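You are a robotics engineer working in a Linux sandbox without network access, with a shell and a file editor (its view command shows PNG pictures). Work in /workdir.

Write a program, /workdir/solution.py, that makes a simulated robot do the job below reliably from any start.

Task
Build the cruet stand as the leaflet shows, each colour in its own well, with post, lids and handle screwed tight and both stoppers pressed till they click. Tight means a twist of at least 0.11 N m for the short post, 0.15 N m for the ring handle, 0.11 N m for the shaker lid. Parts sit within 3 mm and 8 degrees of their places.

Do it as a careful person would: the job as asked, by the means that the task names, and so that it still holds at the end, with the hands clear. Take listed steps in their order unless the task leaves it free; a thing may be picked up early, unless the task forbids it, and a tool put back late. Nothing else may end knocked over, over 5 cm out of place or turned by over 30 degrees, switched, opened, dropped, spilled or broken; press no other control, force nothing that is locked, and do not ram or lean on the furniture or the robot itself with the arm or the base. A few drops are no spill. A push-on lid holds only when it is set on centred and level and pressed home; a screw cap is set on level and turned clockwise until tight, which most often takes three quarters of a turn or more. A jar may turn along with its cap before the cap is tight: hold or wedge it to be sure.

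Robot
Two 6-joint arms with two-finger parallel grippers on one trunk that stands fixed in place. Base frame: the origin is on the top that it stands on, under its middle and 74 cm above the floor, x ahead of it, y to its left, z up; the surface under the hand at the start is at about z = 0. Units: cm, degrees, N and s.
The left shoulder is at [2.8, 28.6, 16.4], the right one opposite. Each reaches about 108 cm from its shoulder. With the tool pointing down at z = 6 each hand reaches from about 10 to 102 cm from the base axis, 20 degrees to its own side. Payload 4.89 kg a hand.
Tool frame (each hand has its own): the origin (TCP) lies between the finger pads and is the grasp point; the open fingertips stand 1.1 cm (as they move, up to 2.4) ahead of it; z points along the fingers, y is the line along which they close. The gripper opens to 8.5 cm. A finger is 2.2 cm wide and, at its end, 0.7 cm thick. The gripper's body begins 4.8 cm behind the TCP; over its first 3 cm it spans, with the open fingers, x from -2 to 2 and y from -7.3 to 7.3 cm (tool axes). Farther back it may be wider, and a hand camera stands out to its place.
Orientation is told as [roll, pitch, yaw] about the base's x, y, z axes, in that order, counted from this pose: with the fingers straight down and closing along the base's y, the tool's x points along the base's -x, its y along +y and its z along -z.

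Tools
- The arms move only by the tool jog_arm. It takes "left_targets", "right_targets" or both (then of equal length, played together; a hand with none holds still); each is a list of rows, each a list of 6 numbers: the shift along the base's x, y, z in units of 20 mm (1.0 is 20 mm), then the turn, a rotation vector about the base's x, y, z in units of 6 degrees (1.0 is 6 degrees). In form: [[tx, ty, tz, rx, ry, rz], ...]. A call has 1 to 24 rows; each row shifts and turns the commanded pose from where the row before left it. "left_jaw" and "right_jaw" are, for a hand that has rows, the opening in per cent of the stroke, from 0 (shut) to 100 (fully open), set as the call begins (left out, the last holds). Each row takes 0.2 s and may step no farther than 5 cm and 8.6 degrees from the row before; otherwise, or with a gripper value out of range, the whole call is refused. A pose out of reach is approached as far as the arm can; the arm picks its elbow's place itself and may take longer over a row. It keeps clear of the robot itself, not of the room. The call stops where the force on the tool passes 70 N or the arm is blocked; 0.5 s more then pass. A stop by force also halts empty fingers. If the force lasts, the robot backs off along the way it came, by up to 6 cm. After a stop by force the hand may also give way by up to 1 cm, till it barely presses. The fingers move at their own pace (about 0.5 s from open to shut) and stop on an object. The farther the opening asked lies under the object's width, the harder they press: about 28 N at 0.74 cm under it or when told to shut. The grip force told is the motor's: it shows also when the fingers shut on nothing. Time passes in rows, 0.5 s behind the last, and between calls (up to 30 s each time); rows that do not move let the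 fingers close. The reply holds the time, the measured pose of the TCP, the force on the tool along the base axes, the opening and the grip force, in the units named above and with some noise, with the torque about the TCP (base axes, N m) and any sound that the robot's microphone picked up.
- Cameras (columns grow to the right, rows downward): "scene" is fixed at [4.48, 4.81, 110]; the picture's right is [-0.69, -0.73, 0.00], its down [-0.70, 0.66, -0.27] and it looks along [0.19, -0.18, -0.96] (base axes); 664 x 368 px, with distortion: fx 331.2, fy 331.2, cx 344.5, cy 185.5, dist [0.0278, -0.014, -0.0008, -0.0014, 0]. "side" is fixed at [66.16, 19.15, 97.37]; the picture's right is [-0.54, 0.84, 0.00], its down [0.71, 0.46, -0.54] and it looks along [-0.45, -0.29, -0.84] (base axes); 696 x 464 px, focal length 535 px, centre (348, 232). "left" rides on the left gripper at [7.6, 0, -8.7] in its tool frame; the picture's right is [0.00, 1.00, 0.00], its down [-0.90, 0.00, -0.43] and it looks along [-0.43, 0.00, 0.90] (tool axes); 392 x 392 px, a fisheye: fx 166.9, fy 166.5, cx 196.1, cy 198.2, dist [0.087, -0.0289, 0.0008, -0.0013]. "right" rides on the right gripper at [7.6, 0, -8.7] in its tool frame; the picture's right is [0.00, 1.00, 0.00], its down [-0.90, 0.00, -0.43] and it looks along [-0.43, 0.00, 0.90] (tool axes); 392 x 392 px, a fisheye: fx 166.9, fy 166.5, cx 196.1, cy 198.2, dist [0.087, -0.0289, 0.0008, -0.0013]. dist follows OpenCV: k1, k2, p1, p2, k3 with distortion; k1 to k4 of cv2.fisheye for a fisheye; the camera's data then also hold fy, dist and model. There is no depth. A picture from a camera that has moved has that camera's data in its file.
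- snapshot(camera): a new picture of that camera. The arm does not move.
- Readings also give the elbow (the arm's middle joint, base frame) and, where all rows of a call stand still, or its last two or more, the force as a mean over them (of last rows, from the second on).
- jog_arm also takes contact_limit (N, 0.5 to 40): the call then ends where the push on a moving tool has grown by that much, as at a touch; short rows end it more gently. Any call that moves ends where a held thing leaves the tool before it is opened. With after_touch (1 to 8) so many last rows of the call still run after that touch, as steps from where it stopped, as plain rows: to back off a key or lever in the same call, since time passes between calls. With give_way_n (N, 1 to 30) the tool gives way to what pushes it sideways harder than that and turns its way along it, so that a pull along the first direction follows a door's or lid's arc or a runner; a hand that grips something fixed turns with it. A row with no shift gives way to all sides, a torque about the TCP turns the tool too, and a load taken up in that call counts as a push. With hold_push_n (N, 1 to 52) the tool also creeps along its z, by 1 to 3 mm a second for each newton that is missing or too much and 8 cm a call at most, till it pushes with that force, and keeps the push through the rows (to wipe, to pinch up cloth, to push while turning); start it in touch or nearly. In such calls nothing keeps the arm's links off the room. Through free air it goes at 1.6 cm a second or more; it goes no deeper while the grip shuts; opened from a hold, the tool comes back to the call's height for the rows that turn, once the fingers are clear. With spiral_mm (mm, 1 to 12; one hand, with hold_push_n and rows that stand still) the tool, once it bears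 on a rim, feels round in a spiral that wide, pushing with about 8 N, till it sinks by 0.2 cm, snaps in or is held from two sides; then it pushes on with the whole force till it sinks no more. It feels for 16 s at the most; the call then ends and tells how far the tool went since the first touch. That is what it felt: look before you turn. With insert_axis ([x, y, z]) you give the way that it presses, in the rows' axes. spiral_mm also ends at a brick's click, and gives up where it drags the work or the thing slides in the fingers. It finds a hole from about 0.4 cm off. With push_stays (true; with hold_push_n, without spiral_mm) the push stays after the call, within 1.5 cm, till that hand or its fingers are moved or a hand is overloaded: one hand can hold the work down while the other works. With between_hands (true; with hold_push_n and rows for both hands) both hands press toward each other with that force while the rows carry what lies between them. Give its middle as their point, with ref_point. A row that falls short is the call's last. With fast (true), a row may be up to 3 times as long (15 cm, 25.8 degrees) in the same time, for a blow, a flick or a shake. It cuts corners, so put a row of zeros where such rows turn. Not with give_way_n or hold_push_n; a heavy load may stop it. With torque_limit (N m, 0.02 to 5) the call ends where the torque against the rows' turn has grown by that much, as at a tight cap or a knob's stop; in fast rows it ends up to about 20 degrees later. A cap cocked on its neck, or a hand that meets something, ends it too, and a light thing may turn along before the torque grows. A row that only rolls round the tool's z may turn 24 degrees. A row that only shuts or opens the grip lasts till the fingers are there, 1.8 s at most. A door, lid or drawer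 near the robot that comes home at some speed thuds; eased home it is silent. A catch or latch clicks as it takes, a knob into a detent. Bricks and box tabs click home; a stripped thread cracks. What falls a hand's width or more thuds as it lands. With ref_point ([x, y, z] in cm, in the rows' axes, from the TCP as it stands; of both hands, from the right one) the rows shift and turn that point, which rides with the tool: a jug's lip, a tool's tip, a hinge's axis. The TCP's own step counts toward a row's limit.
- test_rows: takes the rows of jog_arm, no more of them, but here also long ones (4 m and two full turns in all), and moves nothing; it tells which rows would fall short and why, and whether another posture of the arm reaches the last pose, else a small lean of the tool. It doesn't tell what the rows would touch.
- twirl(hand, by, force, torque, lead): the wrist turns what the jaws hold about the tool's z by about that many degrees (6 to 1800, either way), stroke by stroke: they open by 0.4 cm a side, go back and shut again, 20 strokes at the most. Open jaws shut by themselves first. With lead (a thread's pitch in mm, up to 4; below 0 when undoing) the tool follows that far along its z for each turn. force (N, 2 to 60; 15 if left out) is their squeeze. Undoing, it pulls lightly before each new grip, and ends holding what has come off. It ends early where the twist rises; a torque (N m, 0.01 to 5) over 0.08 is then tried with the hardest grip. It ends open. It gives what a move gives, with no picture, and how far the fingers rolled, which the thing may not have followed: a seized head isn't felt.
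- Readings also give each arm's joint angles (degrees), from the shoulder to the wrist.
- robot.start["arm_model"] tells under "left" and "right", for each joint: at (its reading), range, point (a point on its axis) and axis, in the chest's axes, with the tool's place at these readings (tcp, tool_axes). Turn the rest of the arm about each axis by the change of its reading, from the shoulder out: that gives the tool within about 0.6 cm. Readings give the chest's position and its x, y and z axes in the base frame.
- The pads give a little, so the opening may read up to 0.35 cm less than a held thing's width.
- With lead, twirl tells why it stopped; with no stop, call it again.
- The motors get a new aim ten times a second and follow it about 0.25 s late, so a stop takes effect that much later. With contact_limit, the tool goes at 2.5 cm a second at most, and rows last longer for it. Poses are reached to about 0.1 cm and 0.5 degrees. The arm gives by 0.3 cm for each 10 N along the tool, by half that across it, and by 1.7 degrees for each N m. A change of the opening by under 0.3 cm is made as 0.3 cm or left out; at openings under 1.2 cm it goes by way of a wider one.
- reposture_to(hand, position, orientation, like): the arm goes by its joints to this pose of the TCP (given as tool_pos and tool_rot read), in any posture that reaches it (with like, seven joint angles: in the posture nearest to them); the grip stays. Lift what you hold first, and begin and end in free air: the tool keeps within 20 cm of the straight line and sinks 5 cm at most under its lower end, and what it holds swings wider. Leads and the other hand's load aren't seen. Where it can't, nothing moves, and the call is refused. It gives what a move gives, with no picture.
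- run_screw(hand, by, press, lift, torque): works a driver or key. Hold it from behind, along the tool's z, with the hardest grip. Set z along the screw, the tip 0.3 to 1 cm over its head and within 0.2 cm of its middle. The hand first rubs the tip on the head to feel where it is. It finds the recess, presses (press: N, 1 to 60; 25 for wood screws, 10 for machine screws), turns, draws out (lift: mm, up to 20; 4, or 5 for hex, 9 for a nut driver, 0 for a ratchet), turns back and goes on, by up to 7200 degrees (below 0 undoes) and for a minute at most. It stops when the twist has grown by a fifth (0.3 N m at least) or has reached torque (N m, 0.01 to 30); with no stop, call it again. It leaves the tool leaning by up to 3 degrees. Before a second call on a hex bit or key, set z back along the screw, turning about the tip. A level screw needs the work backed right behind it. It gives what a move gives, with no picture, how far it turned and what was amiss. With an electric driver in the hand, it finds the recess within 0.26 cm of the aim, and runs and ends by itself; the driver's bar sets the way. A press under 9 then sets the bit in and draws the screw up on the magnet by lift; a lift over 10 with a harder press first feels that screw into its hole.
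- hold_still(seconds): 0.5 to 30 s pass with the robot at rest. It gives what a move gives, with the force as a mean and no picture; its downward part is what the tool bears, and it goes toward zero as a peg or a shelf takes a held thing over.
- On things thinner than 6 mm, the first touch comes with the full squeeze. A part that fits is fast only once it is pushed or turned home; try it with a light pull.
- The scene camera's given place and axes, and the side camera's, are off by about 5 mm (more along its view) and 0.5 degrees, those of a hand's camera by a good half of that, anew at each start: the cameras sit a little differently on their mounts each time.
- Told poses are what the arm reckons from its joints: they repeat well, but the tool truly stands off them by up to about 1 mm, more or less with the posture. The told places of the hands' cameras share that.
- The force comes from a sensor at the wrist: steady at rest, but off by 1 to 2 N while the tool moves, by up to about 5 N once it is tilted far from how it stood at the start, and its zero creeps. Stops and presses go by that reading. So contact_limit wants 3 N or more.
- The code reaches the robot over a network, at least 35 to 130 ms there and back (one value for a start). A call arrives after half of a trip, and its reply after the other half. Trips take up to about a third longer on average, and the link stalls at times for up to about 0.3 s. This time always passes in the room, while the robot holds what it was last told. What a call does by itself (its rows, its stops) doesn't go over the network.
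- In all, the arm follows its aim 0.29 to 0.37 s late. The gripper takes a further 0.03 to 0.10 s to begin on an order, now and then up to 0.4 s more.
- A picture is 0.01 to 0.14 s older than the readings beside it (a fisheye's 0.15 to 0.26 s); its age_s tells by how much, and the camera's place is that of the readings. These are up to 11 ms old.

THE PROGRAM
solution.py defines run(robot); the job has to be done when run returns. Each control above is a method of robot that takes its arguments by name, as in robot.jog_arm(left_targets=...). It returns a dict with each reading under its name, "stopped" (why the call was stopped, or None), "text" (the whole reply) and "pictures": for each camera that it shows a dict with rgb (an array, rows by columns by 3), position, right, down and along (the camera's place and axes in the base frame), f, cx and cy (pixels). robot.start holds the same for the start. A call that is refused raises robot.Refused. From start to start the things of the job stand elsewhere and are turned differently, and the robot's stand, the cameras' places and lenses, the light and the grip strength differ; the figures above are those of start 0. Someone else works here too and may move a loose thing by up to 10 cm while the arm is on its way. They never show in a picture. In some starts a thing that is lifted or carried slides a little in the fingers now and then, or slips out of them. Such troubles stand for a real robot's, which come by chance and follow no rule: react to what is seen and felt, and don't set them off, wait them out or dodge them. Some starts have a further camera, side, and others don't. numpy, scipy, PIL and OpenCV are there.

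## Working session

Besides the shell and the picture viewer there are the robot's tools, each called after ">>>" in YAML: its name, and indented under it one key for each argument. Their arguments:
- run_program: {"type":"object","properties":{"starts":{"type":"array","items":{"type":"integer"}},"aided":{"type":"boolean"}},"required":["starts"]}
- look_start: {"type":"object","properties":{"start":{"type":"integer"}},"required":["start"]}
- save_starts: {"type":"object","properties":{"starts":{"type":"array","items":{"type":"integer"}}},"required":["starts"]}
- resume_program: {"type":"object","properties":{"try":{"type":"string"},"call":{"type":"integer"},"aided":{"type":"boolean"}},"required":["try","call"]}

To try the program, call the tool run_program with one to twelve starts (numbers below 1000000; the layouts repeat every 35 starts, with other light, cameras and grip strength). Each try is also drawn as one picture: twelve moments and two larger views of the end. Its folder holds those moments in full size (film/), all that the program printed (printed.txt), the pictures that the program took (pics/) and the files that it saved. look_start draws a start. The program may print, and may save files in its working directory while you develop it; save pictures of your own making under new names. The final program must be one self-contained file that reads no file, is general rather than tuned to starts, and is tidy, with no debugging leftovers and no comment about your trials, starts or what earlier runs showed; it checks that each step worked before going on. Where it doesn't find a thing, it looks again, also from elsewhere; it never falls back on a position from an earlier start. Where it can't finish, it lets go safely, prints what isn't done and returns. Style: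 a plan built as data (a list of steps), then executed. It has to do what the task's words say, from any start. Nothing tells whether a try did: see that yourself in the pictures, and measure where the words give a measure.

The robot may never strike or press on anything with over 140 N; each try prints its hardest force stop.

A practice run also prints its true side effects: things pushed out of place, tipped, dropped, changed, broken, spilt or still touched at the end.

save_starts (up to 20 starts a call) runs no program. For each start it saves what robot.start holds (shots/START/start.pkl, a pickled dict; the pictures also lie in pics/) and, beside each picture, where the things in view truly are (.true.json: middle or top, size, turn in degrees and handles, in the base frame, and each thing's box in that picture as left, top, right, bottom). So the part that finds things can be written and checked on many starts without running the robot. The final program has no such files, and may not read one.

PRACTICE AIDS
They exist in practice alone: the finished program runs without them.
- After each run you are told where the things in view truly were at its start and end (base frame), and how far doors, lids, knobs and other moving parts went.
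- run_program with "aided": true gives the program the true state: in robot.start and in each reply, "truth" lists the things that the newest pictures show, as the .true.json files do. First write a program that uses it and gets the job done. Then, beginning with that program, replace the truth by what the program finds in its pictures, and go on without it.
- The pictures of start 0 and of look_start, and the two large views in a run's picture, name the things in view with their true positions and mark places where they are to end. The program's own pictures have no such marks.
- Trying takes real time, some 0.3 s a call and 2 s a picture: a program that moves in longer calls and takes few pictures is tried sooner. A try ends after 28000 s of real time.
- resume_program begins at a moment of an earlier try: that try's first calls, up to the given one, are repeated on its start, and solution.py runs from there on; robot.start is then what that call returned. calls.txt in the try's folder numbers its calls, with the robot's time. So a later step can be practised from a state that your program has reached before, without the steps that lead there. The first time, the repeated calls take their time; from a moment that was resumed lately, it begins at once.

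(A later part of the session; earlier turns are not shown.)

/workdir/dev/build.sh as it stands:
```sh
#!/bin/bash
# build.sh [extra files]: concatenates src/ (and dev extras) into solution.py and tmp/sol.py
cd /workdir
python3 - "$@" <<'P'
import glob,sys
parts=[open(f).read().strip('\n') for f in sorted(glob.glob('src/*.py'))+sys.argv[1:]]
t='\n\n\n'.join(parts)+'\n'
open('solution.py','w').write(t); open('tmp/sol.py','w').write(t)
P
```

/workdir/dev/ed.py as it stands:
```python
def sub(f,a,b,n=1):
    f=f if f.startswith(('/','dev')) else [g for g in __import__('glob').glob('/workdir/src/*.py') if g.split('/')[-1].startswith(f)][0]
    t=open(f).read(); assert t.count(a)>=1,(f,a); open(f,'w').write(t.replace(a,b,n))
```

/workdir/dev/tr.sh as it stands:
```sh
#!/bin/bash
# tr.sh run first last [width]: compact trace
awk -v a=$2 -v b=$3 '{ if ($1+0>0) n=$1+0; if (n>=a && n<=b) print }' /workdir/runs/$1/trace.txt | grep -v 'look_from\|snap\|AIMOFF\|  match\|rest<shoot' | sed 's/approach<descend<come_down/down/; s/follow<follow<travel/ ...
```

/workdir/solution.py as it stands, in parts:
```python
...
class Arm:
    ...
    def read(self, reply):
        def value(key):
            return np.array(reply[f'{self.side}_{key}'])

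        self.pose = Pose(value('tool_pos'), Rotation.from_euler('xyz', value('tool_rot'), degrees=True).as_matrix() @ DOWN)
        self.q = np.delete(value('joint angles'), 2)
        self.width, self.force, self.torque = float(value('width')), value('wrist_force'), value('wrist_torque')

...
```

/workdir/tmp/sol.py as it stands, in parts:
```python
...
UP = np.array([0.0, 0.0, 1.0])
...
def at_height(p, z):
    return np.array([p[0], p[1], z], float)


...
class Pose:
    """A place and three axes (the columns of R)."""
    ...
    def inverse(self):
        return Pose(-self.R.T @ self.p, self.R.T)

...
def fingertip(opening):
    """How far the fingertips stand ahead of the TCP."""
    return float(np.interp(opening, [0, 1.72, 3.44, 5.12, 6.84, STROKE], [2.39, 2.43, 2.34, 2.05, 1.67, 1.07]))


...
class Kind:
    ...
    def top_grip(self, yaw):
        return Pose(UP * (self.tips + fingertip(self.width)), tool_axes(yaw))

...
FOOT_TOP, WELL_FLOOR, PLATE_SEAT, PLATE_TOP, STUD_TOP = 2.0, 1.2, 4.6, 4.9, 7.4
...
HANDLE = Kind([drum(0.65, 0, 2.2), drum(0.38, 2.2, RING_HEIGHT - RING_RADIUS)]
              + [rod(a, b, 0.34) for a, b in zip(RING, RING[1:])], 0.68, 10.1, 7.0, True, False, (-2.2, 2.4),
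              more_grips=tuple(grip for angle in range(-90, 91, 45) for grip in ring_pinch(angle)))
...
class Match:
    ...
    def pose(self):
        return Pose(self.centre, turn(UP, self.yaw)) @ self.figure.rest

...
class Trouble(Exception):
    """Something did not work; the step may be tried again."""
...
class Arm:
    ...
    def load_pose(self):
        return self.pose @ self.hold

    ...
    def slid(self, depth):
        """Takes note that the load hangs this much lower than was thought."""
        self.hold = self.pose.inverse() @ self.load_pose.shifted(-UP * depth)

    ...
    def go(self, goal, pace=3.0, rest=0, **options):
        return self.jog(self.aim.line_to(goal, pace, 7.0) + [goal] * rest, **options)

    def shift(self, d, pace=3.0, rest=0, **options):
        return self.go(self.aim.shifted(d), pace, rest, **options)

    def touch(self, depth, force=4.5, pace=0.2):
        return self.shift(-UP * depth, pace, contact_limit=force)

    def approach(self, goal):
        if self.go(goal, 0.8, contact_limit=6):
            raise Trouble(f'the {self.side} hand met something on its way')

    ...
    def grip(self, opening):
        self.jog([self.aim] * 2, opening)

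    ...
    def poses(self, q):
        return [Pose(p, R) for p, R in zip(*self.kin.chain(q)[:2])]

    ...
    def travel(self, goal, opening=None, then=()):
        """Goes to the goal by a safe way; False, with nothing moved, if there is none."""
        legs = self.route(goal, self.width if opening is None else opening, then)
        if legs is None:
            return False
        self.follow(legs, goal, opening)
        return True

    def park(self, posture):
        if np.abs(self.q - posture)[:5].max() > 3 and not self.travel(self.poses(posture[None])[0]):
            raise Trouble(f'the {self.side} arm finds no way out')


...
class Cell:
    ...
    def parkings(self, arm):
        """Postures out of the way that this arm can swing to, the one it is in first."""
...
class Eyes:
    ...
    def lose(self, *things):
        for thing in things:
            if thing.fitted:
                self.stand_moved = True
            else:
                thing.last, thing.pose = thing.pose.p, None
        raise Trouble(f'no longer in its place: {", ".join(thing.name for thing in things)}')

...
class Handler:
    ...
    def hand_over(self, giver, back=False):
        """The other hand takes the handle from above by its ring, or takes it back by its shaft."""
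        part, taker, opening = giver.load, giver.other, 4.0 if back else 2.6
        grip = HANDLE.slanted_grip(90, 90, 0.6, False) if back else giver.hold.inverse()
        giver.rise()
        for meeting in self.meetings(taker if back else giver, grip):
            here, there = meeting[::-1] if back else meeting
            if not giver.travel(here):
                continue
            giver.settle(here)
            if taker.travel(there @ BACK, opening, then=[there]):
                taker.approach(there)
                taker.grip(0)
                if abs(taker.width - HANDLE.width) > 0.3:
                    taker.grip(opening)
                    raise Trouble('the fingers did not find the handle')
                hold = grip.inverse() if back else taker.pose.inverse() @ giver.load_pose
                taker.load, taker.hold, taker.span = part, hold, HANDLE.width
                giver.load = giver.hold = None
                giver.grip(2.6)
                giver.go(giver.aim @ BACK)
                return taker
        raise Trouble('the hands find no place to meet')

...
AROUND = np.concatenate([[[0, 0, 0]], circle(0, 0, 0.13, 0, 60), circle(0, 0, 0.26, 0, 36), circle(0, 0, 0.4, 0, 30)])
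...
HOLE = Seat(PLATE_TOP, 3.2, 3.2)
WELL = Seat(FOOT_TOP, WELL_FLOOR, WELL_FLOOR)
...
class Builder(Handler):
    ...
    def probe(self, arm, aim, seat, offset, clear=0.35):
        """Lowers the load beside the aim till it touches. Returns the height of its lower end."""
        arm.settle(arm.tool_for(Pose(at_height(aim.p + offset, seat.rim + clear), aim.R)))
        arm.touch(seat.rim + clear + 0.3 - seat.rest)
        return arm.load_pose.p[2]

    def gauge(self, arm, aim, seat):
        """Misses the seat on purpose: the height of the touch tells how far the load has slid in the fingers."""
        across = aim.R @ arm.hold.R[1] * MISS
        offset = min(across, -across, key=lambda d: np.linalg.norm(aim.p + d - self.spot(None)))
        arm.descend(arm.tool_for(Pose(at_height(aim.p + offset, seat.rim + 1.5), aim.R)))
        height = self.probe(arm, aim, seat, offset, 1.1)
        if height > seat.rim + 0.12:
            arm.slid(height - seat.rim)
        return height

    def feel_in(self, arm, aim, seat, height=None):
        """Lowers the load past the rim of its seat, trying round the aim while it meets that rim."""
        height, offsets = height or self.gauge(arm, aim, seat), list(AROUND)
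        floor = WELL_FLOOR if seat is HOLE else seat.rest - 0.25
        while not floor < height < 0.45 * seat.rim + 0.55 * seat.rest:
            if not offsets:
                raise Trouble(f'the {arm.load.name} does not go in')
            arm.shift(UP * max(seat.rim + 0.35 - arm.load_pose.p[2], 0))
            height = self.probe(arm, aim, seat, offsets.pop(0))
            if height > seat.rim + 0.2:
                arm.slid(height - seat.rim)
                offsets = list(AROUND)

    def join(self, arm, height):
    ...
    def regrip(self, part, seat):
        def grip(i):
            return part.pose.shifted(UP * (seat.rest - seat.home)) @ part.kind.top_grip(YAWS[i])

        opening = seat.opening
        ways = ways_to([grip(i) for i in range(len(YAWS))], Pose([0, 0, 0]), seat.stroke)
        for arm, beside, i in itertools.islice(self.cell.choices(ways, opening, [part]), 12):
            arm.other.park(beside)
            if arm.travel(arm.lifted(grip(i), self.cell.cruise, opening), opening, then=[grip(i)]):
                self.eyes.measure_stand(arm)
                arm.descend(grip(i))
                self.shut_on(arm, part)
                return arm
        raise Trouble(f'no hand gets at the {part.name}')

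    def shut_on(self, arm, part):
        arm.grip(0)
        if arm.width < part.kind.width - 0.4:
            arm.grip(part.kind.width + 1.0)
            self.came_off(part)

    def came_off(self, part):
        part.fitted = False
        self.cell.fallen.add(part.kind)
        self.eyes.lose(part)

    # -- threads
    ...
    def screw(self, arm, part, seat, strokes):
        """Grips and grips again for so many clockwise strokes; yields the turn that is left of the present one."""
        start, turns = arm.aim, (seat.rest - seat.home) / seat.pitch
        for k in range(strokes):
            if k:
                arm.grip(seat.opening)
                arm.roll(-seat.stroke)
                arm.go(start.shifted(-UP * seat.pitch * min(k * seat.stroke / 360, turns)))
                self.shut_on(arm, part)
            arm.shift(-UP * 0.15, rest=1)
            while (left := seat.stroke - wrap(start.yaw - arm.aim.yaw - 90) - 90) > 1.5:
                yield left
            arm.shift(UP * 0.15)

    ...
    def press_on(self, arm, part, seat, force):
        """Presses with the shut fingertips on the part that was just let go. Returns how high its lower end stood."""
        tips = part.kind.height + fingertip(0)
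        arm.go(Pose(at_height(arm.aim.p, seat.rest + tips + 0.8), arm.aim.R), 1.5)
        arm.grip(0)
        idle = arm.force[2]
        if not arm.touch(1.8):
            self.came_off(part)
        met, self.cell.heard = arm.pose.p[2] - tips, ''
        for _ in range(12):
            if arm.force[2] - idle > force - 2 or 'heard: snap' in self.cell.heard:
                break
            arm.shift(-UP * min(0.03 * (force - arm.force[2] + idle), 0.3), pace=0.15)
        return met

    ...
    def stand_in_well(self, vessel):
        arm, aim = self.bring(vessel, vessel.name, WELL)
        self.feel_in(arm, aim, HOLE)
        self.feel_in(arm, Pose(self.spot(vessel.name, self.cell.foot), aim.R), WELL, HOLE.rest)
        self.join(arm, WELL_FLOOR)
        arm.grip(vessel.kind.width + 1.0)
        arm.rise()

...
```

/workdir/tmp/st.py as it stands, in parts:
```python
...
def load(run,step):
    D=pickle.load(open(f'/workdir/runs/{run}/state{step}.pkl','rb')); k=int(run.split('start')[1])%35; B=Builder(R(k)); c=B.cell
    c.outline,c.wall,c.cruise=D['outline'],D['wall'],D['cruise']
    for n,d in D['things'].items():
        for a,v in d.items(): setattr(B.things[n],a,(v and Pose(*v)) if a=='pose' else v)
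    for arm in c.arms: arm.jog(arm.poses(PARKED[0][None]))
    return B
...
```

```bash
cd /workdir && cat > tmp/p1.py <<'EOF'
import sys; sys.path.insert(0,'dev')
from ed import sub
# 1 gauge
sub('85','''        height = self.probe(arm, aim, seat, offset, 1.1)
        if height > seat.rim + 0.12:
            arm.slid(height - seat.rim)
        return height

    def feel_in(self, arm, aim, seat, height=None):
        """Lowers the load past the rim of its seat, trying round the aim while it meets that rim."""
        height, offsets = height or self.gauge(arm, aim, seat), list(AROUND)
        floor = WELL_FLOOR if seat is HOLE else seat.rest - 0.25
        while not floor < height < 0.45 * seat.rim + 0.55 * seat.rest:
            if not offsets:
                raise Trouble(f'the {arm.load.name} does not go in')
            arm.shift(UP * max(seat.rim + 0.35 - arm.load_pose.p[2], 0))
            height = self.probe(arm, aim, seat, offsets.pop(0))
            if height > seat.rim + 0.2:
                arm.slid(height - seat.rim)
                offsets = list(AROUND)
''','''        depth = self.probe(arm, aim, seat, offset, 1.1) - seat.rim
        if depth > 0.12 or -0.55 < depth < -0.12:
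            arm.slid(depth)

    def feel_in(self, arm, aim, seat):
        """Lowers the load past the rim of its seat, trying round the aim while it meets that rim."""
        if seat is not WELL:
            self.gauge(arm, aim, seat)
        offsets, floor = list(AROUND), WELL_FLOOR if seat is HOLE else seat.rest - 0.25
        while offsets:
            arm.shift(UP * max(seat.rim + 0.35 - arm.load_pose.p[2], 0))
            height = self.probe(arm, aim, seat, offsets.pop(0))
            if floor < height < 0.45 * seat.rim + 0.55 * seat.rest:
                return
            if height > seat.rim + 0.2:
                arm.slid(height - seat.rim)
                offsets = list(AROUND)
        raise Trouble(f'the {arm.load.name} does not go in')
''')
sub('85',"self.cell.foot), aim.R), WELL, HOLE.rest)","self.cell.foot), aim.R), WELL)")
# 2, 3
sub('85','''                self.shut_on(arm, part)
                return arm''','''                self.shut_on(arm, part, seat)
                return arm''')
sub('85','''    def shut_on(self, arm, part):
        arm.grip(0)
        if arm.width < part.kind.width - 0.4:
            arm.grip(part.kind.width + 1.0)
            self.came_off(part)

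    def came_off(self, part):
        part.fitted = False
        self.cell.fallen.add(part.kind)
        self.eyes.lose(part)
''','''    def shut_on(self, arm, part, seat):
        arm.grip(0)
        if arm.width < part.kind.width - 0.4:
            arm.grip(part.kind.width + 1.0)
            self.feel_top(arm, part, seat)
            raise Trouble(f'the fingers missed the {part.name}')

    def feel_top(self, arm, part, seat):
        """Comes down with shut fingers on a part that should be on its seat. Returns how high its lower end stands."""
        tips = part.kind.height + fingertip(0)
        arm.go(Pose(at_height(arm.aim.p, seat.rest + tips + 0.8), arm.aim.R), 1.5)
        arm.grip(0)
        if not arm.touch(1.8):
            part.fitted = False
            self.cell.fallen.add(part.kind)
            self.eyes.lose(part)
        return arm.pose.p[2] - tips
''')
sub('85','''        start, turns = arm.aim, (seat.rest - seat.home) / seat.pitch
''','''        start = Pose(at_height(arm.aim.p, seat.rest + part.kind.top_grip(0).p[2]), arm.aim.R)
        turns = (seat.rest - seat.home) / seat.pitch
''')
sub('85','''                self.shut_on(arm, part)
            arm.shift(-UP''','''                self.shut_on(arm, part, seat)
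            arm.shift(-UP''')
sub('85','''        tips = part.kind.height + fingertip(0)
        arm.go(Pose(at_height(arm.aim.p, seat.rest + tips + 0.8), arm.aim.R), 1.5)
        arm.grip(0)
        idle = arm.force[2]
        if not arm.touch(1.8):
            self.came_off(part)
        met, self.cell.heard = arm.pose.p[2] - tips, \'\'
''','''        idle = arm.force[2]
        met, self.cell.heard = self.feel_top(arm, part, seat), \'\'
''')
# 4
sub('50','''    def park(self, posture):
        if np.abs(self.q - posture)[:5].max() > 3 and not self.travel(self.poses(posture[None])[0]):
            raise Trouble(f'the {self.side} arm finds no way out')''','''    def assume(self, posture):
        return np.abs(self.q - posture)[:5].max() <= 3 or self.travel(self.poses(posture[None])[0])

    def park(self, posture):
        """Goes to a posture out of the way; the other arm makes room first if need be."""
        if not self.assume(posture):
            if not any(self.other.assume(aside) and self.assume(posture) for aside in self.cell.parkings(self.other)):
                raise Trouble(f'the {self.side} arm finds no way out')''')
# 5
sub('80','''                taker.approach(there)
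                taker.grip(0)
''','''                taker.approach(there)
                hold = Pose(taker.pose.inverse()(giver.load_pose.p) * [1, 0, 1], (there.inverse() @ giver.aim @ giver.hold).R)
                taker.grip(0)
''')
sub('80','''                hold = grip.inverse() if back else taker.pose.inverse() @ giver.load_pose
                taker.load, taker.hold, taker.span = part, hold, HANDLE.width
''','''                taker.load, taker.hold, taker.span = part, grip.inverse() if back else hold, HANDLE.width
''')
EOF
python3 tmp/p1.py && grep -n "def fingertip" -A6 src/*.py && grep -h "touch<probe<gauge" -A1 runs/05[12]_*/trace.txt | grep slid | awk '{print $5,$6,$7}' | sort | uniq -c | sort -k3 | head -40
```

```text
src/20_robot.py:8:def fingertip(opening):
src/20_robot.py-9-    """How far the fingertips stand ahead of the TCP."""
src/20_robot.py-10-    return float(np.interp(opening, [0, 1.72, 3.44, 5.12, 6.84, STROKE], [2.39, 2.43, 2.34, 2.05, 1.67, 1.07]))
src/20_robot.py-11-
src/20_robot.py-12-
src/20_robot.py-13-def finger_balls(opening):
src/20_robot.py-14-    tip, pad, balls = fingertip(opening), opening / 2, []
      1 pepper 0.13 
      2 handle 0.13 
      1 salt 0.16 
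      1 post 0.17 
      1 handle 0.18 
      1 cup 0.19 
      1 salt 0.21 
      1 handle 0.26 
      1 handle 0.27 
      1 plate 0.47 
      1 post 0.50 
      1 vinegar 0.53 
      1 post 1.47 
```

```bash
cd /workdir && python3 - <<'EOF'
import sys; sys.path.insert(0,'dev')
from ed import sub
sub('85',"if depth > 0.12 or -0.55 < depth < -0.12:","if depth > -0.7 and abs(depth) > 0.12:")
EOF
dev/build.sh dev/harness.py && python3 -c "import ast;ast.parse(open('solution.py').read())" && (time python3 dev/mock.py 24 27) 2>&1 | tail -20
```

```text
ok 4 of 4
    post n  8  z mean 14, >22: 0, >32: 0   over stand 4.5   length 24
   plate n  8  z mean 17, >22: 0, >32: 0   over stand 4.9   length 32
     cup n  4  z mean 14, >22: 0, >32: 0   over stand 3.9   length 58
  pepper n  4  z mean 15, >22: 0, >32: 0   over stand 4.7   length 38
    salt n  5  z mean 15, >22: 0, >32: 0   over stand 3.7   length 25
     lid n  8  z mean 14, >22: 0, >32: 0   over stand 4.6   length 42
 vinegar n  4  z mean 15, >22: 0, >32: 0   over stand 5.7   length 37
     oil n  4  z mean 16, >22: 0, >32: 0   over stand 5.5   length 32
 stopper n 19  z mean 16, >22: 0, >32: 0   over stand 2.4   length 34
  handle n  8  z mean 19, >22: 0, >32: 0   over stand 4.7   length 42

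real	0m57.729s
user	1m34.676s
sys	0m8.698s
```

>>> run_program:
  starts: [30,31]
  aided: true

```text
start 30: the program ran to its end; ended at 1519 s after 921 calls; force stops 0; side effects: none; picture: runs/053_start30/film.png
truly, at the start (base frame, cm): cruet stand foot middle [37.3, -1.2, 1.6], turned -163.0 degrees; guard plate middle [12.1, -17.0, 0.9], turned -50.0 degrees; oil cruet middle [28.3, 13.9, 5.9], turned -95.0 degrees; vinegar cruet middle [27.4, 47.9, 5.9], turned 28.0 degrees; salt shaker middle [17.0, 13.9, 3.5], turned -158.0 degrees; pepper shaker middle [18.1, 27.4, 3.5], turned -30.0 degrees; toothpick cup middle [26.6, -23.5, 3.1], turned -178.0 degrees; short post middle [33.4, 37.3, 0.9], turned -103.0 degrees; ring handle middle [36.1, 26.7, 0.6], turned 54.0 degrees; shaker lid middle [56.4, 1.8, 0.9], turned 169.0 degrees; shaker lid middle [51.8, 50.1, 0.9], turned -104.0 degrees; cruet stopper middle [55.4, 34.6, 1.3], turned 141.0 degrees; cruet stopper middle [36.6, 43.9, 1.3], turned -25.0 degrees; leaflet middle [70.4, 4.4, 13.3], turned -89.0 degrees; parts block middle [48.0, 33.5, 1.2], turned -90.0 degrees
truly, at the end (base frame, cm): cruet stand foot middle [37.0, -1.2, 1.6], turned -163.0 degrees; guard plate middle [37.0, -1.2, 5.5], turned -165.0 degrees; oil cruet middle [42.7, -1.8, 7.1], turned -124.0 degrees; vinegar cruet middle [32.5, -4.8, 7.1], turned 80.0 degrees; salt shaker middle [39.1, 3.2, 4.7], turned 139.0 degrees; pepper shaker middle [32.8, 1.4, 4.7], turned -140.0 degrees; toothpick cup middle [38.1, -5.1, 4.3], turned -170.0 degrees; short post middle [37.0, -1.2, 4.7], turned 177.0 degrees; ring handle middle [37.0, -1.2, 13.7], turned 23.0 degrees; shaker lid middle [32.8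, 1.4, 8.1], turned -46.0 degrees; shaker lid middle [39.1, 3.2, 8.1], turned -63.0 degrees; cruet stopper middle [42.7, -1.8, 13.4], turned -92.0 degrees; cruet stopper middle [32.5, -4.8, 13.4], turned 13.0 degrees
    slid 302 plate 0.74
    slid 364 pepper -0.15
    slid 405 salt -0.13
    slid 631 oil -0.17
    slid 805 stopper 2 0.26
The cruet stand is built.
calls 0:0 1:100 2:128 3:270 4:307 5:339 6:382 7:416 8:493 9:571 10:608 11:646 12:730 13:818 14:917 end 921 robot 1519 s real 915 s

start 31: the program ran to its end; ended at 1581 s after 966 calls; force stops 0; side effects: none; picture: runs/053_start31/film.png
truly, at the start (base frame, cm): cruet stand foot middle [29.3, 5.1, 1.6], turned -89.0 degrees; guard plate middle [38.4, -16.2, 0.9], turned 137.0 degrees; oil cruet middle [21.8, -32.8, 5.9], turned -118.0 degrees; vinegar cruet middle [35.9, 28.7, 5.9], turned 84.0 degrees; salt shaker middle [32.6, -31.2, 3.5], turned -16.0 degrees; pepper shaker middle [12.2, 7.2, 3.5], turned -58.0 degrees; toothpick cup middle [18.5, 0.2, 3.1], turned -136.0 degrees; short post middle [40.2, 6.2, 0.9], turned -55.0 degrees; ring handle middle [53.9, 35.6, 0.6], turned -15.0 degrees; shaker lid middle [9.0, -28.8, 0.9], turned 180.0 degrees; shaker lid middle [18.7, 12.5, 0.9], turned 78.0 degrees; cruet stopper middle [13.5, 30.3, 1.3], turned -29.0 degrees; cruet stopper middle [19.2, 38.2, 1.3], turned 112.0 degrees; leaflet middle [63.2, 2.8, 13.3], turned -86.0 degrees; parts block middle [43.0, 28.5, 1.2], turned -90.0 degrees
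truly, at the end (base frame, cm): cruet stand foot middle [29.5, 5.3, 1.6], turned -89.0 degrees; guard plate middle [29.5, 5.3, 5.5], turned -89.0 degrees; oil cruet middle [31.6, 10.7, 7.1], turned -73.0 degrees; vinegar cruet middle [31.8, 0.1, 7.1], turned 99.0 degrees; salt shaker middle [25.8, 8.5, 4.7], turned 28.0 degrees; pepper shaker middle [25.9, 2.1, 4.7], turned -128.0 degrees; toothpick cup middle [33.6, 5.4, 4.3], turned -106.0 degrees; short post middle [29.5, 5.3, 4.7], turned 29.0 degrees; ring handle middle [29.5, 5.3, 13.7], turned 114.0 degrees; shaker lid middle [25.9, 2.1, 8.1], turned -114.0 degrees; shaker lid middle [25.8, 8.5, 8.1], turned -119.0 degrees; cruet stopper middle [31.6, 10.7, 13.4], turned -121.0 degrees; cruet stopper middle [31.8, 0.1, 13.4], turned 78.0 degrees
    slid 362 pepper -0.23
    slid 707 oil -0.25
    slid 902 handle 0.19
The cruet stand is built.
calls 0:0 1:100 2:126 3:240 4:293 5:340 6:371 7:420 8:539 9:655 10:685 11:716 12:778 13:866 14:962 end 966 robot 1581 s real 951 s
```

```bash
cd /workdir && python3 - <<'EOF'
import sys; sys.path.insert(0,'dev')
from ed import sub
sub('85',"        if depth > -0.7 and abs(depth) > 0.12:\n            arm.slid(depth)\n","        if depth > 0.12 or (-0.7 < depth < -0.12 and seat is not HOLE):     # the loose plate tips under a touch\n            arm.slid(depth)\n")
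EOF
dev/tr.sh 053_start31 420 539 | awk '{print $3}' | sort | uniq -c | sort -rn | head -12; dev/tr.sh 053_start31 420 539 170 | grep -i "touch<probe\|inhand\|press h\|# stand" | head -30
```

```text
     14 screw<screw_lid
     11 roll<screw_lid
      8 press_on<screw_lid
      6 touch<probe<feel_in
      6 settle<probe<feel_in
      6 feel_in<set_on<screw_lid
      6 down
      6 True
      5 travel
      4 roll<screw<screw_lid
      4 grip<shut_on<screw
      4 grip<screw<screw_lid
# inhand lid 1 err[ 0.81  0.02 -0.08] tilt1 dyaw-180
# inhand lid 1 err[ 0.03 -0.03  0.  ] tilt0 dyaw180
# stand foot err[ 0.06  0.18 -0.  ] tilt0 dyaw-1 plate err[0.06 0.08 0.  ] tilt0 dyaw-0
469 749 touch<probe<gauge r [26.44,2.23,10.84] [-0.3,0.1,122.1] w3.27 F[0.0,-0.2,1.0] T[0.02,0.01,0.01] ['TOUCH']
472 753 touch<probe<feel_in r [25.94,1.91,10.66] [-0.3,0.1,122.1] w3.27 F[0.2,0.4,0.3] T[-0.07,0.05,0.01] ['TOUCH']
475 757 touch<probe<feel_in r [26.03,1.92,10.68] [-0.3,0.1,122.1] w3.27 F[0.0,0.4,1.3] T[-0.12,0.04,0.01] ['TOUCH']
478 760 touch<probe<feel_in r [26.02,2.01,10.73] [-0.3,0.1,122.1] w3.27 F[0.1,-0.3,-0.6] T[0.04,0.04,0.02] ['TOUCH']
481 764 touch<probe<feel_in r [25.85,2.05,10.72] [-0.3,0.1,122.1] w3.27 F[0.2,0.3,-0.6] T[-0.02,0.03,0.01] ['TOUCH']
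484 768 touch<probe<feel_in r [25.82,1.94,10.6] [-0.3,0.1,122.1] w3.27 F[-0.1,0.2,0.7] T[-0.03,-0.06,0.01] ['TOUCH']
487 772 touch<probe<feel_in r [25.84,1.86,10.34] [-0.3,0.1,122.1] w3.27 F[0.2,-0.3,1.1] T[0.06,0.03,0.0] ['TOUCH']
# press height 7.25
```

```bash
cd /workdir && dev/build.sh dev/harness.py && python3 -c "import ast;ast.parse(open('solution.py').read())" && tar czf bak/src_ctx9a.tgz src dev
```

```text
(no output)
```

>>> run_program:
  starts: [32,33,34,21,24,25,26,9]
  aided: true

```text
start 32: the program ran to its end; ended at 1809 s after 1093 calls; force stops 0; side effects: none; picture: runs/054_start32/film.png
truly, at the start (base frame, cm): cruet stand foot middle [35.8, -5.6, 1.6], turned 176.0 degrees; guard plate middle [49.0, -35.3, 0.9], turned -55.0 degrees; oil cruet middle [18.9, -40.5, 5.9], turned -98.0 degrees; vinegar cruet middle [22.2, 18.3, 5.9], turned 15.0 degrees; salt shaker middle [10.2, -15.9, 3.5], turned 118.0 degrees; pepper shaker middle [33.1, 5.9, 3.5], turned -64.0 degrees; toothpick cup middle [19.9, -28.7, 3.1], turned -84.0 degrees; short post middle [39.8, 7.8, 0.9], turned -62.0 degrees; ring handle middle [55.1, 15.3, 0.6], turned -20.0 degrees; shaker lid middle [18.5, -10.6, 0.9], turned -127.0 degrees; shaker lid middle [10.7, 22.5, 0.9], turned -66.0 degrees; cruet stopper middle [37.5, 34.8, 1.3], turned 109.0 degrees; cruet stopper middle [53.3, -9.4, 1.3], turned -16.0 degrees; leaflet middle [71.8, 2.1, 13.3], turned -90.0 degrees; parts block middle [48.0, 23.5, 1.2], turned -90.0 degrees
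truly, at the end (base frame, cm): cruet stand foot middle [35.8, -5.4, 1.6], turned 175.0 degrees; guard plate middle [35.8, -5.4, 5.5], turned 175.0 degrees; oil cruet middle [41.0, -8.0, 7.1], turned -102.0 degrees; vinegar cruet middle [30.4, -7.2, 7.1], turned 24.0 degrees; salt shaker middle [39.3, -2.0, 4.7], turned 57.0 degrees; pepper shaker middle [32.9, -1.5, 4.7], turned -139.0 degrees; toothpick cup middle [35.5, -9.6, 4.3], turned -12.0 degrees; short post middle [35.8, -5.4, 4.7], turned 28.0 degrees; ring handle middle [35.8, -5.4, 13.7], turned 140.0 degrees; shaker lid middle [32.9, -1.5, 8.1], turned 70.0 degrees; shaker lid middle [39.3, -2.0, 8.1], turned 81.0 degrees; cruet stopper middle [41.0, -8.0, 13.4], turned 55.0 degrees; cruet stopper middle [30.4, -7.2, 13.4], turned -61.0 degrees
screw the ring handle onto the post: the right arm stopped: out of reach
screw the ring handle onto the post: the right arm stopped: out of reach
screw the ring handle onto the post: the right arm stopped: out of reach
screw the ring handle onto the post: the right arm stopped: out of reach
    slid 1030 handle 0.12
The cruet stand is built.
calls 0:0 1:100 2:126 3:241 4:282 5:319 6:351 7:383 8:459 9:538 10:568 11:598 12:681 13:742 14:1088 end 1093 robot 1809 s real 1194 s

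start 33: the program ran to its end; ended at 1623 s after 924 calls; force stops 0; side effects: none; picture: runs/054_start33/film.png
truly, at the start (base frame, cm): cruet stand foot middle [28.0, 13.5, 1.6], turned 20.0 degrees; guard plate middle [40.5, -11.9, 0.9], turned 121.0 degrees; oil cruet middle [46.3, 11.1, 5.9], turned 92.0 degrees; vinegar cruet middle [22.5, 40.1, 5.9], turned -95.0 degrees; salt shaker middle [14.7, -25.3, 3.5], turned -127.0 degrees; pepper shaker middle [42.3, 21.2, 3.5], turned -85.0 degrees; toothpick cup middle [10.4, -14.3, 3.1], turned 101.0 degrees; short post middle [52.2, 19.3, 0.9], turned 34.0 degrees; ring handle middle [32.4, 41.7, 0.6], turned 163.0 degrees; shaker lid middle [35.3, -28.5, 0.9], turned 176.0 degrees; shaker lid middle [12.3, 23.6, 0.9], turned 174.0 degrees; cruet stopper middle [52.7, 4.4, 1.3], turned 139.0 degrees; cruet stopper middle [57.7, 41.1, 1.3], turned -173.0 degrees; leaflet middle [69.4, 10.0, 13.3], turned -94.0 degrees; parts block middle [48.0, 33.5, 1.2], turned -90.0 degrees
truly, at the end (base frame, cm): cruet stand foot middle [27.8, 13.6, 1.6], turned 20.0 degrees; guard plate middle [27.8, 13.5, 5.5], turned 20.0 degrees; oil cruet middle [22.1, 13.8, 7.1], turned 170.0 degrees; vinegar cruet middle [32.1, 17.3, 7.1], turned -45.0 degrees; salt shaker middle [26.0, 9.1, 4.7], turned -160.0 degrees; pepper shaker middle [32.0, 11.3, 4.7], turned -165.0 degrees; toothpick cup middle [26.4, 17.4, 4.3], turned 150.0 degrees; short post middle [27.8, 13.6, 4.7], turned 108.0 degrees; ring handle middle [27.8, 13.6, 13.7], turned 117.0 degrees; shaker lid middle [26.0, 9.1, 8.1], turned 47.0 degrees; shaker lid middle [32.0, 11.3, 8.1], turned -11.0 degrees; cruet stopper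 middle [32.1, 17.3, 13.4], turned -21.0 degrees; cruet stopper middle [22.1, 13.8, 13.4], turned -136.0 degrees
screw a lid onto the salt shaker: no longer in its place: lid 2
The cruet stand is built.
calls 0:0 1:100 2:128 3:247 4:283 5:317 6:349 7:383 8:476 9:581 10:618 11:659 12:744 13:826 14:920 end 924 robot 1622 s real 1085 s

start 34: the program ran to its end; ended at 1581 s after 1017 calls; force stops 0; side effects: none; picture: runs/054_start34/film.png
truly, at the start (base frame, cm): cruet stand foot middle [33.3, 2.9, 1.6], turned -175.0 degrees; guard plate middle [44.9, -47.2, 0.9], turned 37.0 degrees; oil cruet middle [52.9, -12.9, 5.9], turned 83.0 degrees; vinegar cruet middle [28.7, 19.7, 5.9], turned -105.0 degrees; salt shaker middle [20.9, -12.3, 3.5], turned 97.0 degrees; pepper shaker middle [52.0, 1.5, 3.5], turned -167.0 degrees; toothpick cup middle [43.1, -25.5, 3.1], turned -165.0 degrees; short post middle [33.4, -8.4, 0.9], turned -172.0 degrees; ring handle middle [43.0, 20.8, 0.6], turned 141.0 degrees; shaker lid middle [10.8, -22.2, 0.9], turned 62.0 degrees; shaker lid middle [9.5, -7.9, 0.9], turned -62.0 degrees; cruet stopper middle [34.4, -15.4, 1.3], turned 71.0 degrees; cruet stopper middle [41.2, 14.1, 1.3], turned -120.0 degrees; parts block middle [48.0, 13.5, 1.2], turned -90.0 degrees; leaflet middle [71.2, -17.0, 13.3], turned -88.0 degrees
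truly, at the end (base frame, cm): cruet stand foot middle [33.6, 3.1, 1.6], turned -178.0 degrees; guard plate middle [33.6, 3.2, 5.5], turned -178.0 degrees; oil cruet middle [39.0, 1.2, 7.1], turned 55.0 degrees; vinegar cruet middle [28.4, 0.8, 7.1], turned 168.0 degrees; salt shaker middle [36.7, 6.9, 4.7], turned 156.0 degrees; pepper shaker middle [30.2, 6.6, 4.7], turned 87.0 degrees; toothpick cup middle [33.7, -1.0, 4.3], turned -164.0 degrees; short post middle [33.6, 3.1, 4.7], turned -24.0 degrees; ring handle middle [33.6, 3.1, 13.7], turned 97.0 degrees; shaker lid middle [36.7, 6.9, 8.1], turned -22.0 degrees; shaker lid middle [30.2, 6.6, 8.1], turned 62.0 degrees; cruet stopper middle [28.4, 0.8, 13.4], turned 5.0 degrees; cruet stopper middle [39.0, 1.2, 13.4], turned 35.0 degrees
screw the post onto the foot: no longer in its place: salt
    slid 517 lid 2 -0.49
screw a lid onto the salt shaker: the lid 2 does not get tight
    slid 953 handle 0.19
The cruet stand is built.
calls 0:0 1:100 2:100 3:248 4:284 5:316 6:348 7:378 8:492 9:705 10:737 11:770 12:831 13:919 14:1013 end 1017 robot 1581 s real 1124 s

start 21: the program ran to its end; ended at 1450 s after 841 calls; force stops 0; side effects: none; picture: runs/054_start21/film.png
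truly, at the start (base frame, cm): cruet stand foot middle [19.9, 5.6, 1.6], turned -79.0 degrees; guard plate middle [41.3, -24.2, 0.9], turned -103.0 degrees; oil cruet middle [44.0, -40.6, 5.9], turned 170.0 degrees; vinegar cruet middle [24.8, 39.0, 5.9], turned -86.0 degrees; salt shaker middle [15.6, -25.0, 3.5], turned 83.0 degrees; pepper shaker middle [32.6, 12.3, 3.5], turned 87.0 degrees; toothpick cup middle [29.2, -30.2, 3.1], turned -128.0 degrees; short post middle [48.2, -6.2, 0.9], turned 66.0 degrees; ring handle middle [39.2, 2.7, 0.6], turned -96.0 degrees; shaker lid middle [24.6, -9.1, 0.9], turned -1.0 degrees; shaker lid middle [16.0, 23.3, 0.9], turned -141.0 degrees; cruet stopper middle [43.2, 36.3, 1.3], turned 142.0 degrees; cruet stopper middle [35.2, 17.2, 1.3], turned -149.0 degrees; leaflet middle [63.6, -1.5, 13.3], turned -96.0 degrees; parts block middle [43.0, 23.5, 1.2], turned -90.0 degrees
truly, at the end (base frame, cm): cruet stand foot middle [20.1, 5.7, 1.6], turned -80.0 degrees; guard plate middle [20.1, 5.7, 5.5], turned -81.0 degrees; oil cruet middle [21.3, 11.2, 7.1], turned -150.0 degrees; vinegar cruet middle [23.1, 0.8, 7.1], turned -50.0 degrees; salt shaker middle [15.9, 8.3, 4.7], turned 61.0 degrees; pepper shaker middle [17.1, 2.0, 4.7], turned 51.0 degrees; toothpick cup middle [24.1, 6.4, 4.3], turned -118.0 degrees; short post middle [20.1, 5.7, 4.7], turned 66.0 degrees; ring handle middle [20.1, 5.7, 13.7], turned 19.0 degrees; shaker lid middle [17.1, 2.0, 8.1], turned -141.0 degrees; shaker lid middle [15.9, 8.3, 8.1], turned 48.0 degrees; cruet stopper middle [23.1, 0.8, 13.4], turned 53.0 degrees; cruet stopper middle [21.3, 11.2, 13.4], turned 58.0 degrees
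The cruet stand is built.
calls 0:0 1:100 2:128 3:260 4:305 5:337 6:367 7:401 8:478 9:556 10:586 11:616 12:675 13:739 14:837 end 841 robot 1449 s real 1003 s

start 24: the program ran to its end; ended at 1328 s after 782 calls; force stops 0; side effects: none; picture: runs/054_start24/film.png
truly, at the start (base frame, cm): cruet stand foot middle [40.0, 14.7, 1.6], turned 5.0 degrees; guard plate middle [42.1, -28.5, 0.9], turned 104.0 degrees; oil cruet middle [33.6, -13.9, 5.9], turned 17.0 degrees; vinegar cruet middle [36.0, 34.8, 5.9], turned -152.0 degrees; salt shaker middle [18.6, 1.5, 3.5], turned 142.0 degrees; pepper shaker middle [18.6, 15.8, 3.5], turned 139.0 degrees; toothpick cup middle [29.0, -27.7, 3.1], turned 30.0 degrees; short post middle [39.1, 1.9, 0.9], turned -157.0 degrees; ring handle middle [37.3, 48.0, 0.6], turned -118.0 degrees; shaker lid middle [40.0, -6.9, 0.9], turned -140.0 degrees; shaker lid middle [22.4, 22.1, 0.9], turned 158.0 degrees; cruet stopper middle [54.4, 25.2, 1.3], turned -141.0 degrees; cruet stopper middle [22.4, 33.5, 1.3], turned -134.0 degrees; leaflet middle [69.6, 10.4, 13.3], turned -85.0 degrees; parts block middle [50.9, 32.7, 1.2], turned -98.0 degrees
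truly, at the end (base frame, cm): cruet stand foot middle [40.1, 14.8, 1.6], turned 5.0 degrees; guard plate middle [40.1, 14.8, 5.5], turned 6.0 degrees; oil cruet middle [34.6, 16.5, 7.1], turned 82.0 degrees; vinegar cruet middle [45.2, 17.5, 7.1], turned 168.0 degrees; salt shaker middle [37.3, 11.0, 4.7], turned 127.0 degrees; pepper shaker middle [43.7, 11.6, 4.7], turned 85.0 degrees; toothpick cup middle [39.8, 18.8, 4.3], turned 36.0 degrees; short post middle [40.1, 14.8, 4.7], turned 66.0 degrees; ring handle middle [37.3, 48.0, 0.6], turned -118.0 degrees; shaker lid middle [37.3, 11.0, 8.1], turned 31.0 degrees; shaker lid middle [43.7, 11.6, 8.1], turned -50.0 degrees; cruet stopper middle [54.4, 25.2, 1.3], turned -141.0 degrees; cruet stopper middle [22.5, 33.5, 1.3], turned 137.0 degrees
    slid 314 pepper 0.18
screw a lid onto the pepper shaker: no longer in its place: lid 1
screw a lid onto the pepper shaker: no longer in its place: lid 1
    slid 683 vinegar 0.21
press a stopper into the vinegar cruet: the right arm stopped: out of reach
press a stopper into the vinegar cruet: the right arm stopped: out of reach
press a stopper into the vinegar cruet: the right arm stopped: out of reach
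press a stopper into the vinegar cruet: the right arm stopped: out of reach
press a stopper into the vinegar cruet: the right arm stopped: out of reach
press a stopper into the vinegar cruet: the right arm stopped: out of reach
press a stopper into the vinegar cruet: the right arm stopped: out of reach
press a stopper into the vinegar cruet: the right arm stopped: out of reach
Not done: press a stopper into the vinegar cruet; press a stopper into the oil cruet; screw the ring handle onto the post; take the hands away
calls 0:0 1:100 2:100 3:221 4:258 5:290 6:322 7:353 8:573 9:661 10:691 11:721 end 782 robot 1327 s real 811 s

start 25: the program ran to its end; ended at 1506 s after 913 calls; force stops 0; side effects: none; picture: runs/054_start25/film.png
truly, at the start (base frame, cm): cruet stand foot middle [23.7, 15.0, 1.6], turned 4.0 degrees; guard plate middle [48.3, -16.8, 0.9], turned -179.0 degrees; oil cruet middle [32.4, -25.6, 5.9], turned -82.0 degrees; vinegar cruet middle [38.6, 27.9, 5.9], turned -105.0 degrees; salt shaker middle [39.7, 1.7, 3.5], turned -171.0 degrees; pepper shaker middle [23.7, -0.7, 3.5], turned -8.0 degrees; toothpick cup middle [14.8, -1.5, 3.1], turned -148.0 degrees; short post middle [23.3, 36.7, 0.9], turned -5.0 degrees; ring handle middle [51.8, 51.0, 0.6], turned -126.0 degrees; shaker lid middle [55.3, -28.7, 0.9], turned 157.0 degrees; shaker lid middle [20.2, 31.1, 0.9], turned -58.0 degrees; cruet stopper middle [50.4, 23.5, 1.3], turned 21.0 degrees; cruet stopper middle [48.9, -2.0, 1.3], turned -10.0 degrees; parts block middle [50.3, 33.6, 1.2], turned -91.0 degrees; leaflet middle [67.6, 13.4, 13.3], turned -97.0 degrees
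truly, at the end (base frame, cm): cruet stand foot middle [23.8, 15.1, 1.6], turned 3.0 degrees; guard plate middle [23.8, 15.1, 5.5], turned 3.0 degrees; oil cruet middle [18.4, 17.0, 7.1], turned 9.0 degrees; vinegar cruet middle [29.0, 17.5, 7.1], turned -116.0 degrees; salt shaker middle [20.7, 11.4, 4.7], turned 89.0 degrees; pepper shaker middle [27.1, 11.7, 4.7], turned -145.0 degrees; toothpick cup middle [23.5, 19.1, 4.3], turned 141.0 degrees; short post middle [23.8, 15.1, 4.7], turned 52.0 degrees; ring handle middle [23.8, 15.1, 13.7], turned 143.0 degrees; shaker lid middle [27.1, 11.7, 8.1], turned 42.0 degrees; shaker lid middle [20.7, 11.4, 8.1], turned 118.0 degrees; cruet stopper middle [18.4, 17.0, 13.4], turned 50.0 degrees; cruet stopper middle [29.0, 17.5, 13.4], turned 63.0 degrees
    slid 426 lid 1 -0.20
The cruet stand is built.
calls 0:0 1:100 2:100 3:218 4:264 5:307 6:351 7:400 8:498 9:596 10:639 11:670 12:731 13:814 14:908 end 913 robot 1506 s real 1035 s

start 26: the program ran to its end; ended at 1539 s after 965 calls; force stops 0; side effects: none; picture: runs/054_start26/film.png
truly, at the start (base frame, cm): cruet stand foot middle [43.3, 7.4, 1.6], turned -16.0 degrees; guard plate middle [45.8, -19.6, 0.9], turned 31.0 degrees; oil cruet middle [20.6, 15.2, 5.9], turned 113.0 degrees; vinegar cruet middle [33.2, 34.1, 5.9], turned 69.0 degrees; salt shaker middle [28.4, -3.0, 3.5], turned 3.0 degrees; pepper shaker middle [40.3, 36.9, 3.5], turned 77.0 degrees; toothpick cup middle [29.5, -30.6, 3.1], turned 63.0 degrees; short post middle [19.5, 23.5, 0.9], turned 4.0 degrees; ring handle middle [26.3, 44.7, 0.6], turned 60.0 degrees; shaker lid middle [22.2, -13.1, 0.9], turned -134.0 degrees; shaker lid middle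 [44.6, 49.1, 0.9], turned 24.0 degrees; cruet stopper middle [16.2, 30.9, 1.3], turned -77.0 degrees; cruet stopper middle [23.0, 38.0, 1.3], turned 132.0 degrees; parts block middle [48.0, 33.5, 1.2], turned -90.0 degrees; leaflet middle [69.4, 14.2, 13.3], turned -90.0 degrees
truly, at the end (base frame, cm): cruet stand foot middle [43.4, 7.5, 1.6], turned -17.0 degrees; guard plate middle [43.4, 7.5, 5.5], turned -17.0 degrees; oil cruet middle [39.0, 11.2, 7.1], turned 158.0 degrees; vinegar cruet middle [49.1, 8.1, 7.1], turned 23.0 degrees; salt shaker middle [39.4, 5.0, 4.7], turned -14.0 degrees; pepper shaker middle [45.4, 3.2, 4.7], turned -119.0 degrees; toothpick cup middle [44.6, 11.5, 4.3], turned 59.0 degrees; short post middle [43.4, 7.5, 4.7], turned -134.0 degrees; ring handle middle [43.4, 7.5, 13.7], turned 96.0 degrees; shaker lid middle [45.4, 3.2, 8.1], turned 97.0 degrees; shaker lid middle [39.4, 5.0, 8.1], turned 85.0 degrees; cruet stopper middle [49.1, 8.1, 13.4], turned -34.0 degrees; cruet stopper middle [39.0, 11.2, 13.4], turned -171.0 degrees
   LEFT 146 go rise carry [[26.19, -22.11, 17.04]]
screw the post onto the foot: the post has slipped out of the fingers
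    slid 589 lid 2 -0.39
The cruet stand is built.
calls 0:0 1:100 2:100 3:308 4:356 5:387 6:419 7:468 8:567 9:644 10:674 11:710 12:796 13:861 14:961 end 965 robot 1538 s real 1069 s

start 9: the program ran to its end; ended at 1727 s after 1089 calls; force stops 0; side effects: none; picture: runs/054_start9/film.png
truly, at the start (base frame, cm): cruet stand foot middle [28.5, 11.0, 1.6], turned -96.0 degrees; guard plate middle [40.3, -25.2, 0.9], turned -79.0 degrees; oil cruet middle [44.7, 9.7, 5.9], turned -121.0 degrees; vinegar cruet middle [27.4, 30.7, 5.9], turned 77.0 degrees; salt shaker middle [27.9, -7.1, 3.5], turned 138.0 degrees; pepper shaker middle [52.6, 32.6, 3.5], turned 89.0 degrees; toothpick cup middle [16.5, -10.5, 3.1], turned 150.0 degrees; short post middle [41.1, 20.0, 0.9], turned 63.0 degrees; ring handle middle [31.2, 52.1, 0.6], turned 98.0 degrees; shaker lid middle [10.8, -28.2, 0.9], turned 100.0 degrees; shaker lid middle [24.3, 41.3, 0.9], turned 19.0 degrees; cruet stopper middle [37.3, 31.0, 1.3], turned 35.0 degrees; cruet stopper middle [35.5, 48.4, 1.3], turned -159.0 degrees; leaflet middle [66.1, 2.2, 13.3], turned -92.0 degrees; parts block middle [43.0, 38.5, 1.2], turned -90.0 degrees
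truly, at the end (base frame, cm): cruet stand foot middle [28.7, 11.3, 1.6], turned -96.0 degrees; guard plate middle [28.7, 11.4, 5.5], turned -96.0 degrees; oil cruet middle [31.4, 16.4, 7.1], turned -174.0 degrees; vinegar cruet middle [30.3, 5.8, 7.1], turned 129.0 degrees; salt shaker middle [25.5, 15.0, 4.7], turned 8.0 degrees; pepper shaker middle [24.8, 8.6, 4.7], turned -152.0 degrees; toothpick cup middle [32.7, 10.9, 4.3], turned -141.0 degrees; short post middle [28.7, 11.3, 4.7], turned -110.0 degrees; ring handle middle [28.7, 11.3, 13.7], turned 125.0 degrees; shaker lid middle [25.5, 15.0, 8.1], turned 21.0 degrees; shaker lid middle [24.8, 8.6, 8.1], turned -3.0 degrees; cruet stopper middle [30.3, 5.8, 13.4], turned 48.0 degrees; cruet stopper middle [31.4, 16.4, 13.4], turned 47.0 degrees
The cruet stand is built.
calls 0:0 1:100 2:128 3:271 4:322 5:368 6:399 7:437 8:612 9:729 10:762 11:809 12:872 13:960 14:1084 end 1089 robot 1727 s real 1189 s
```

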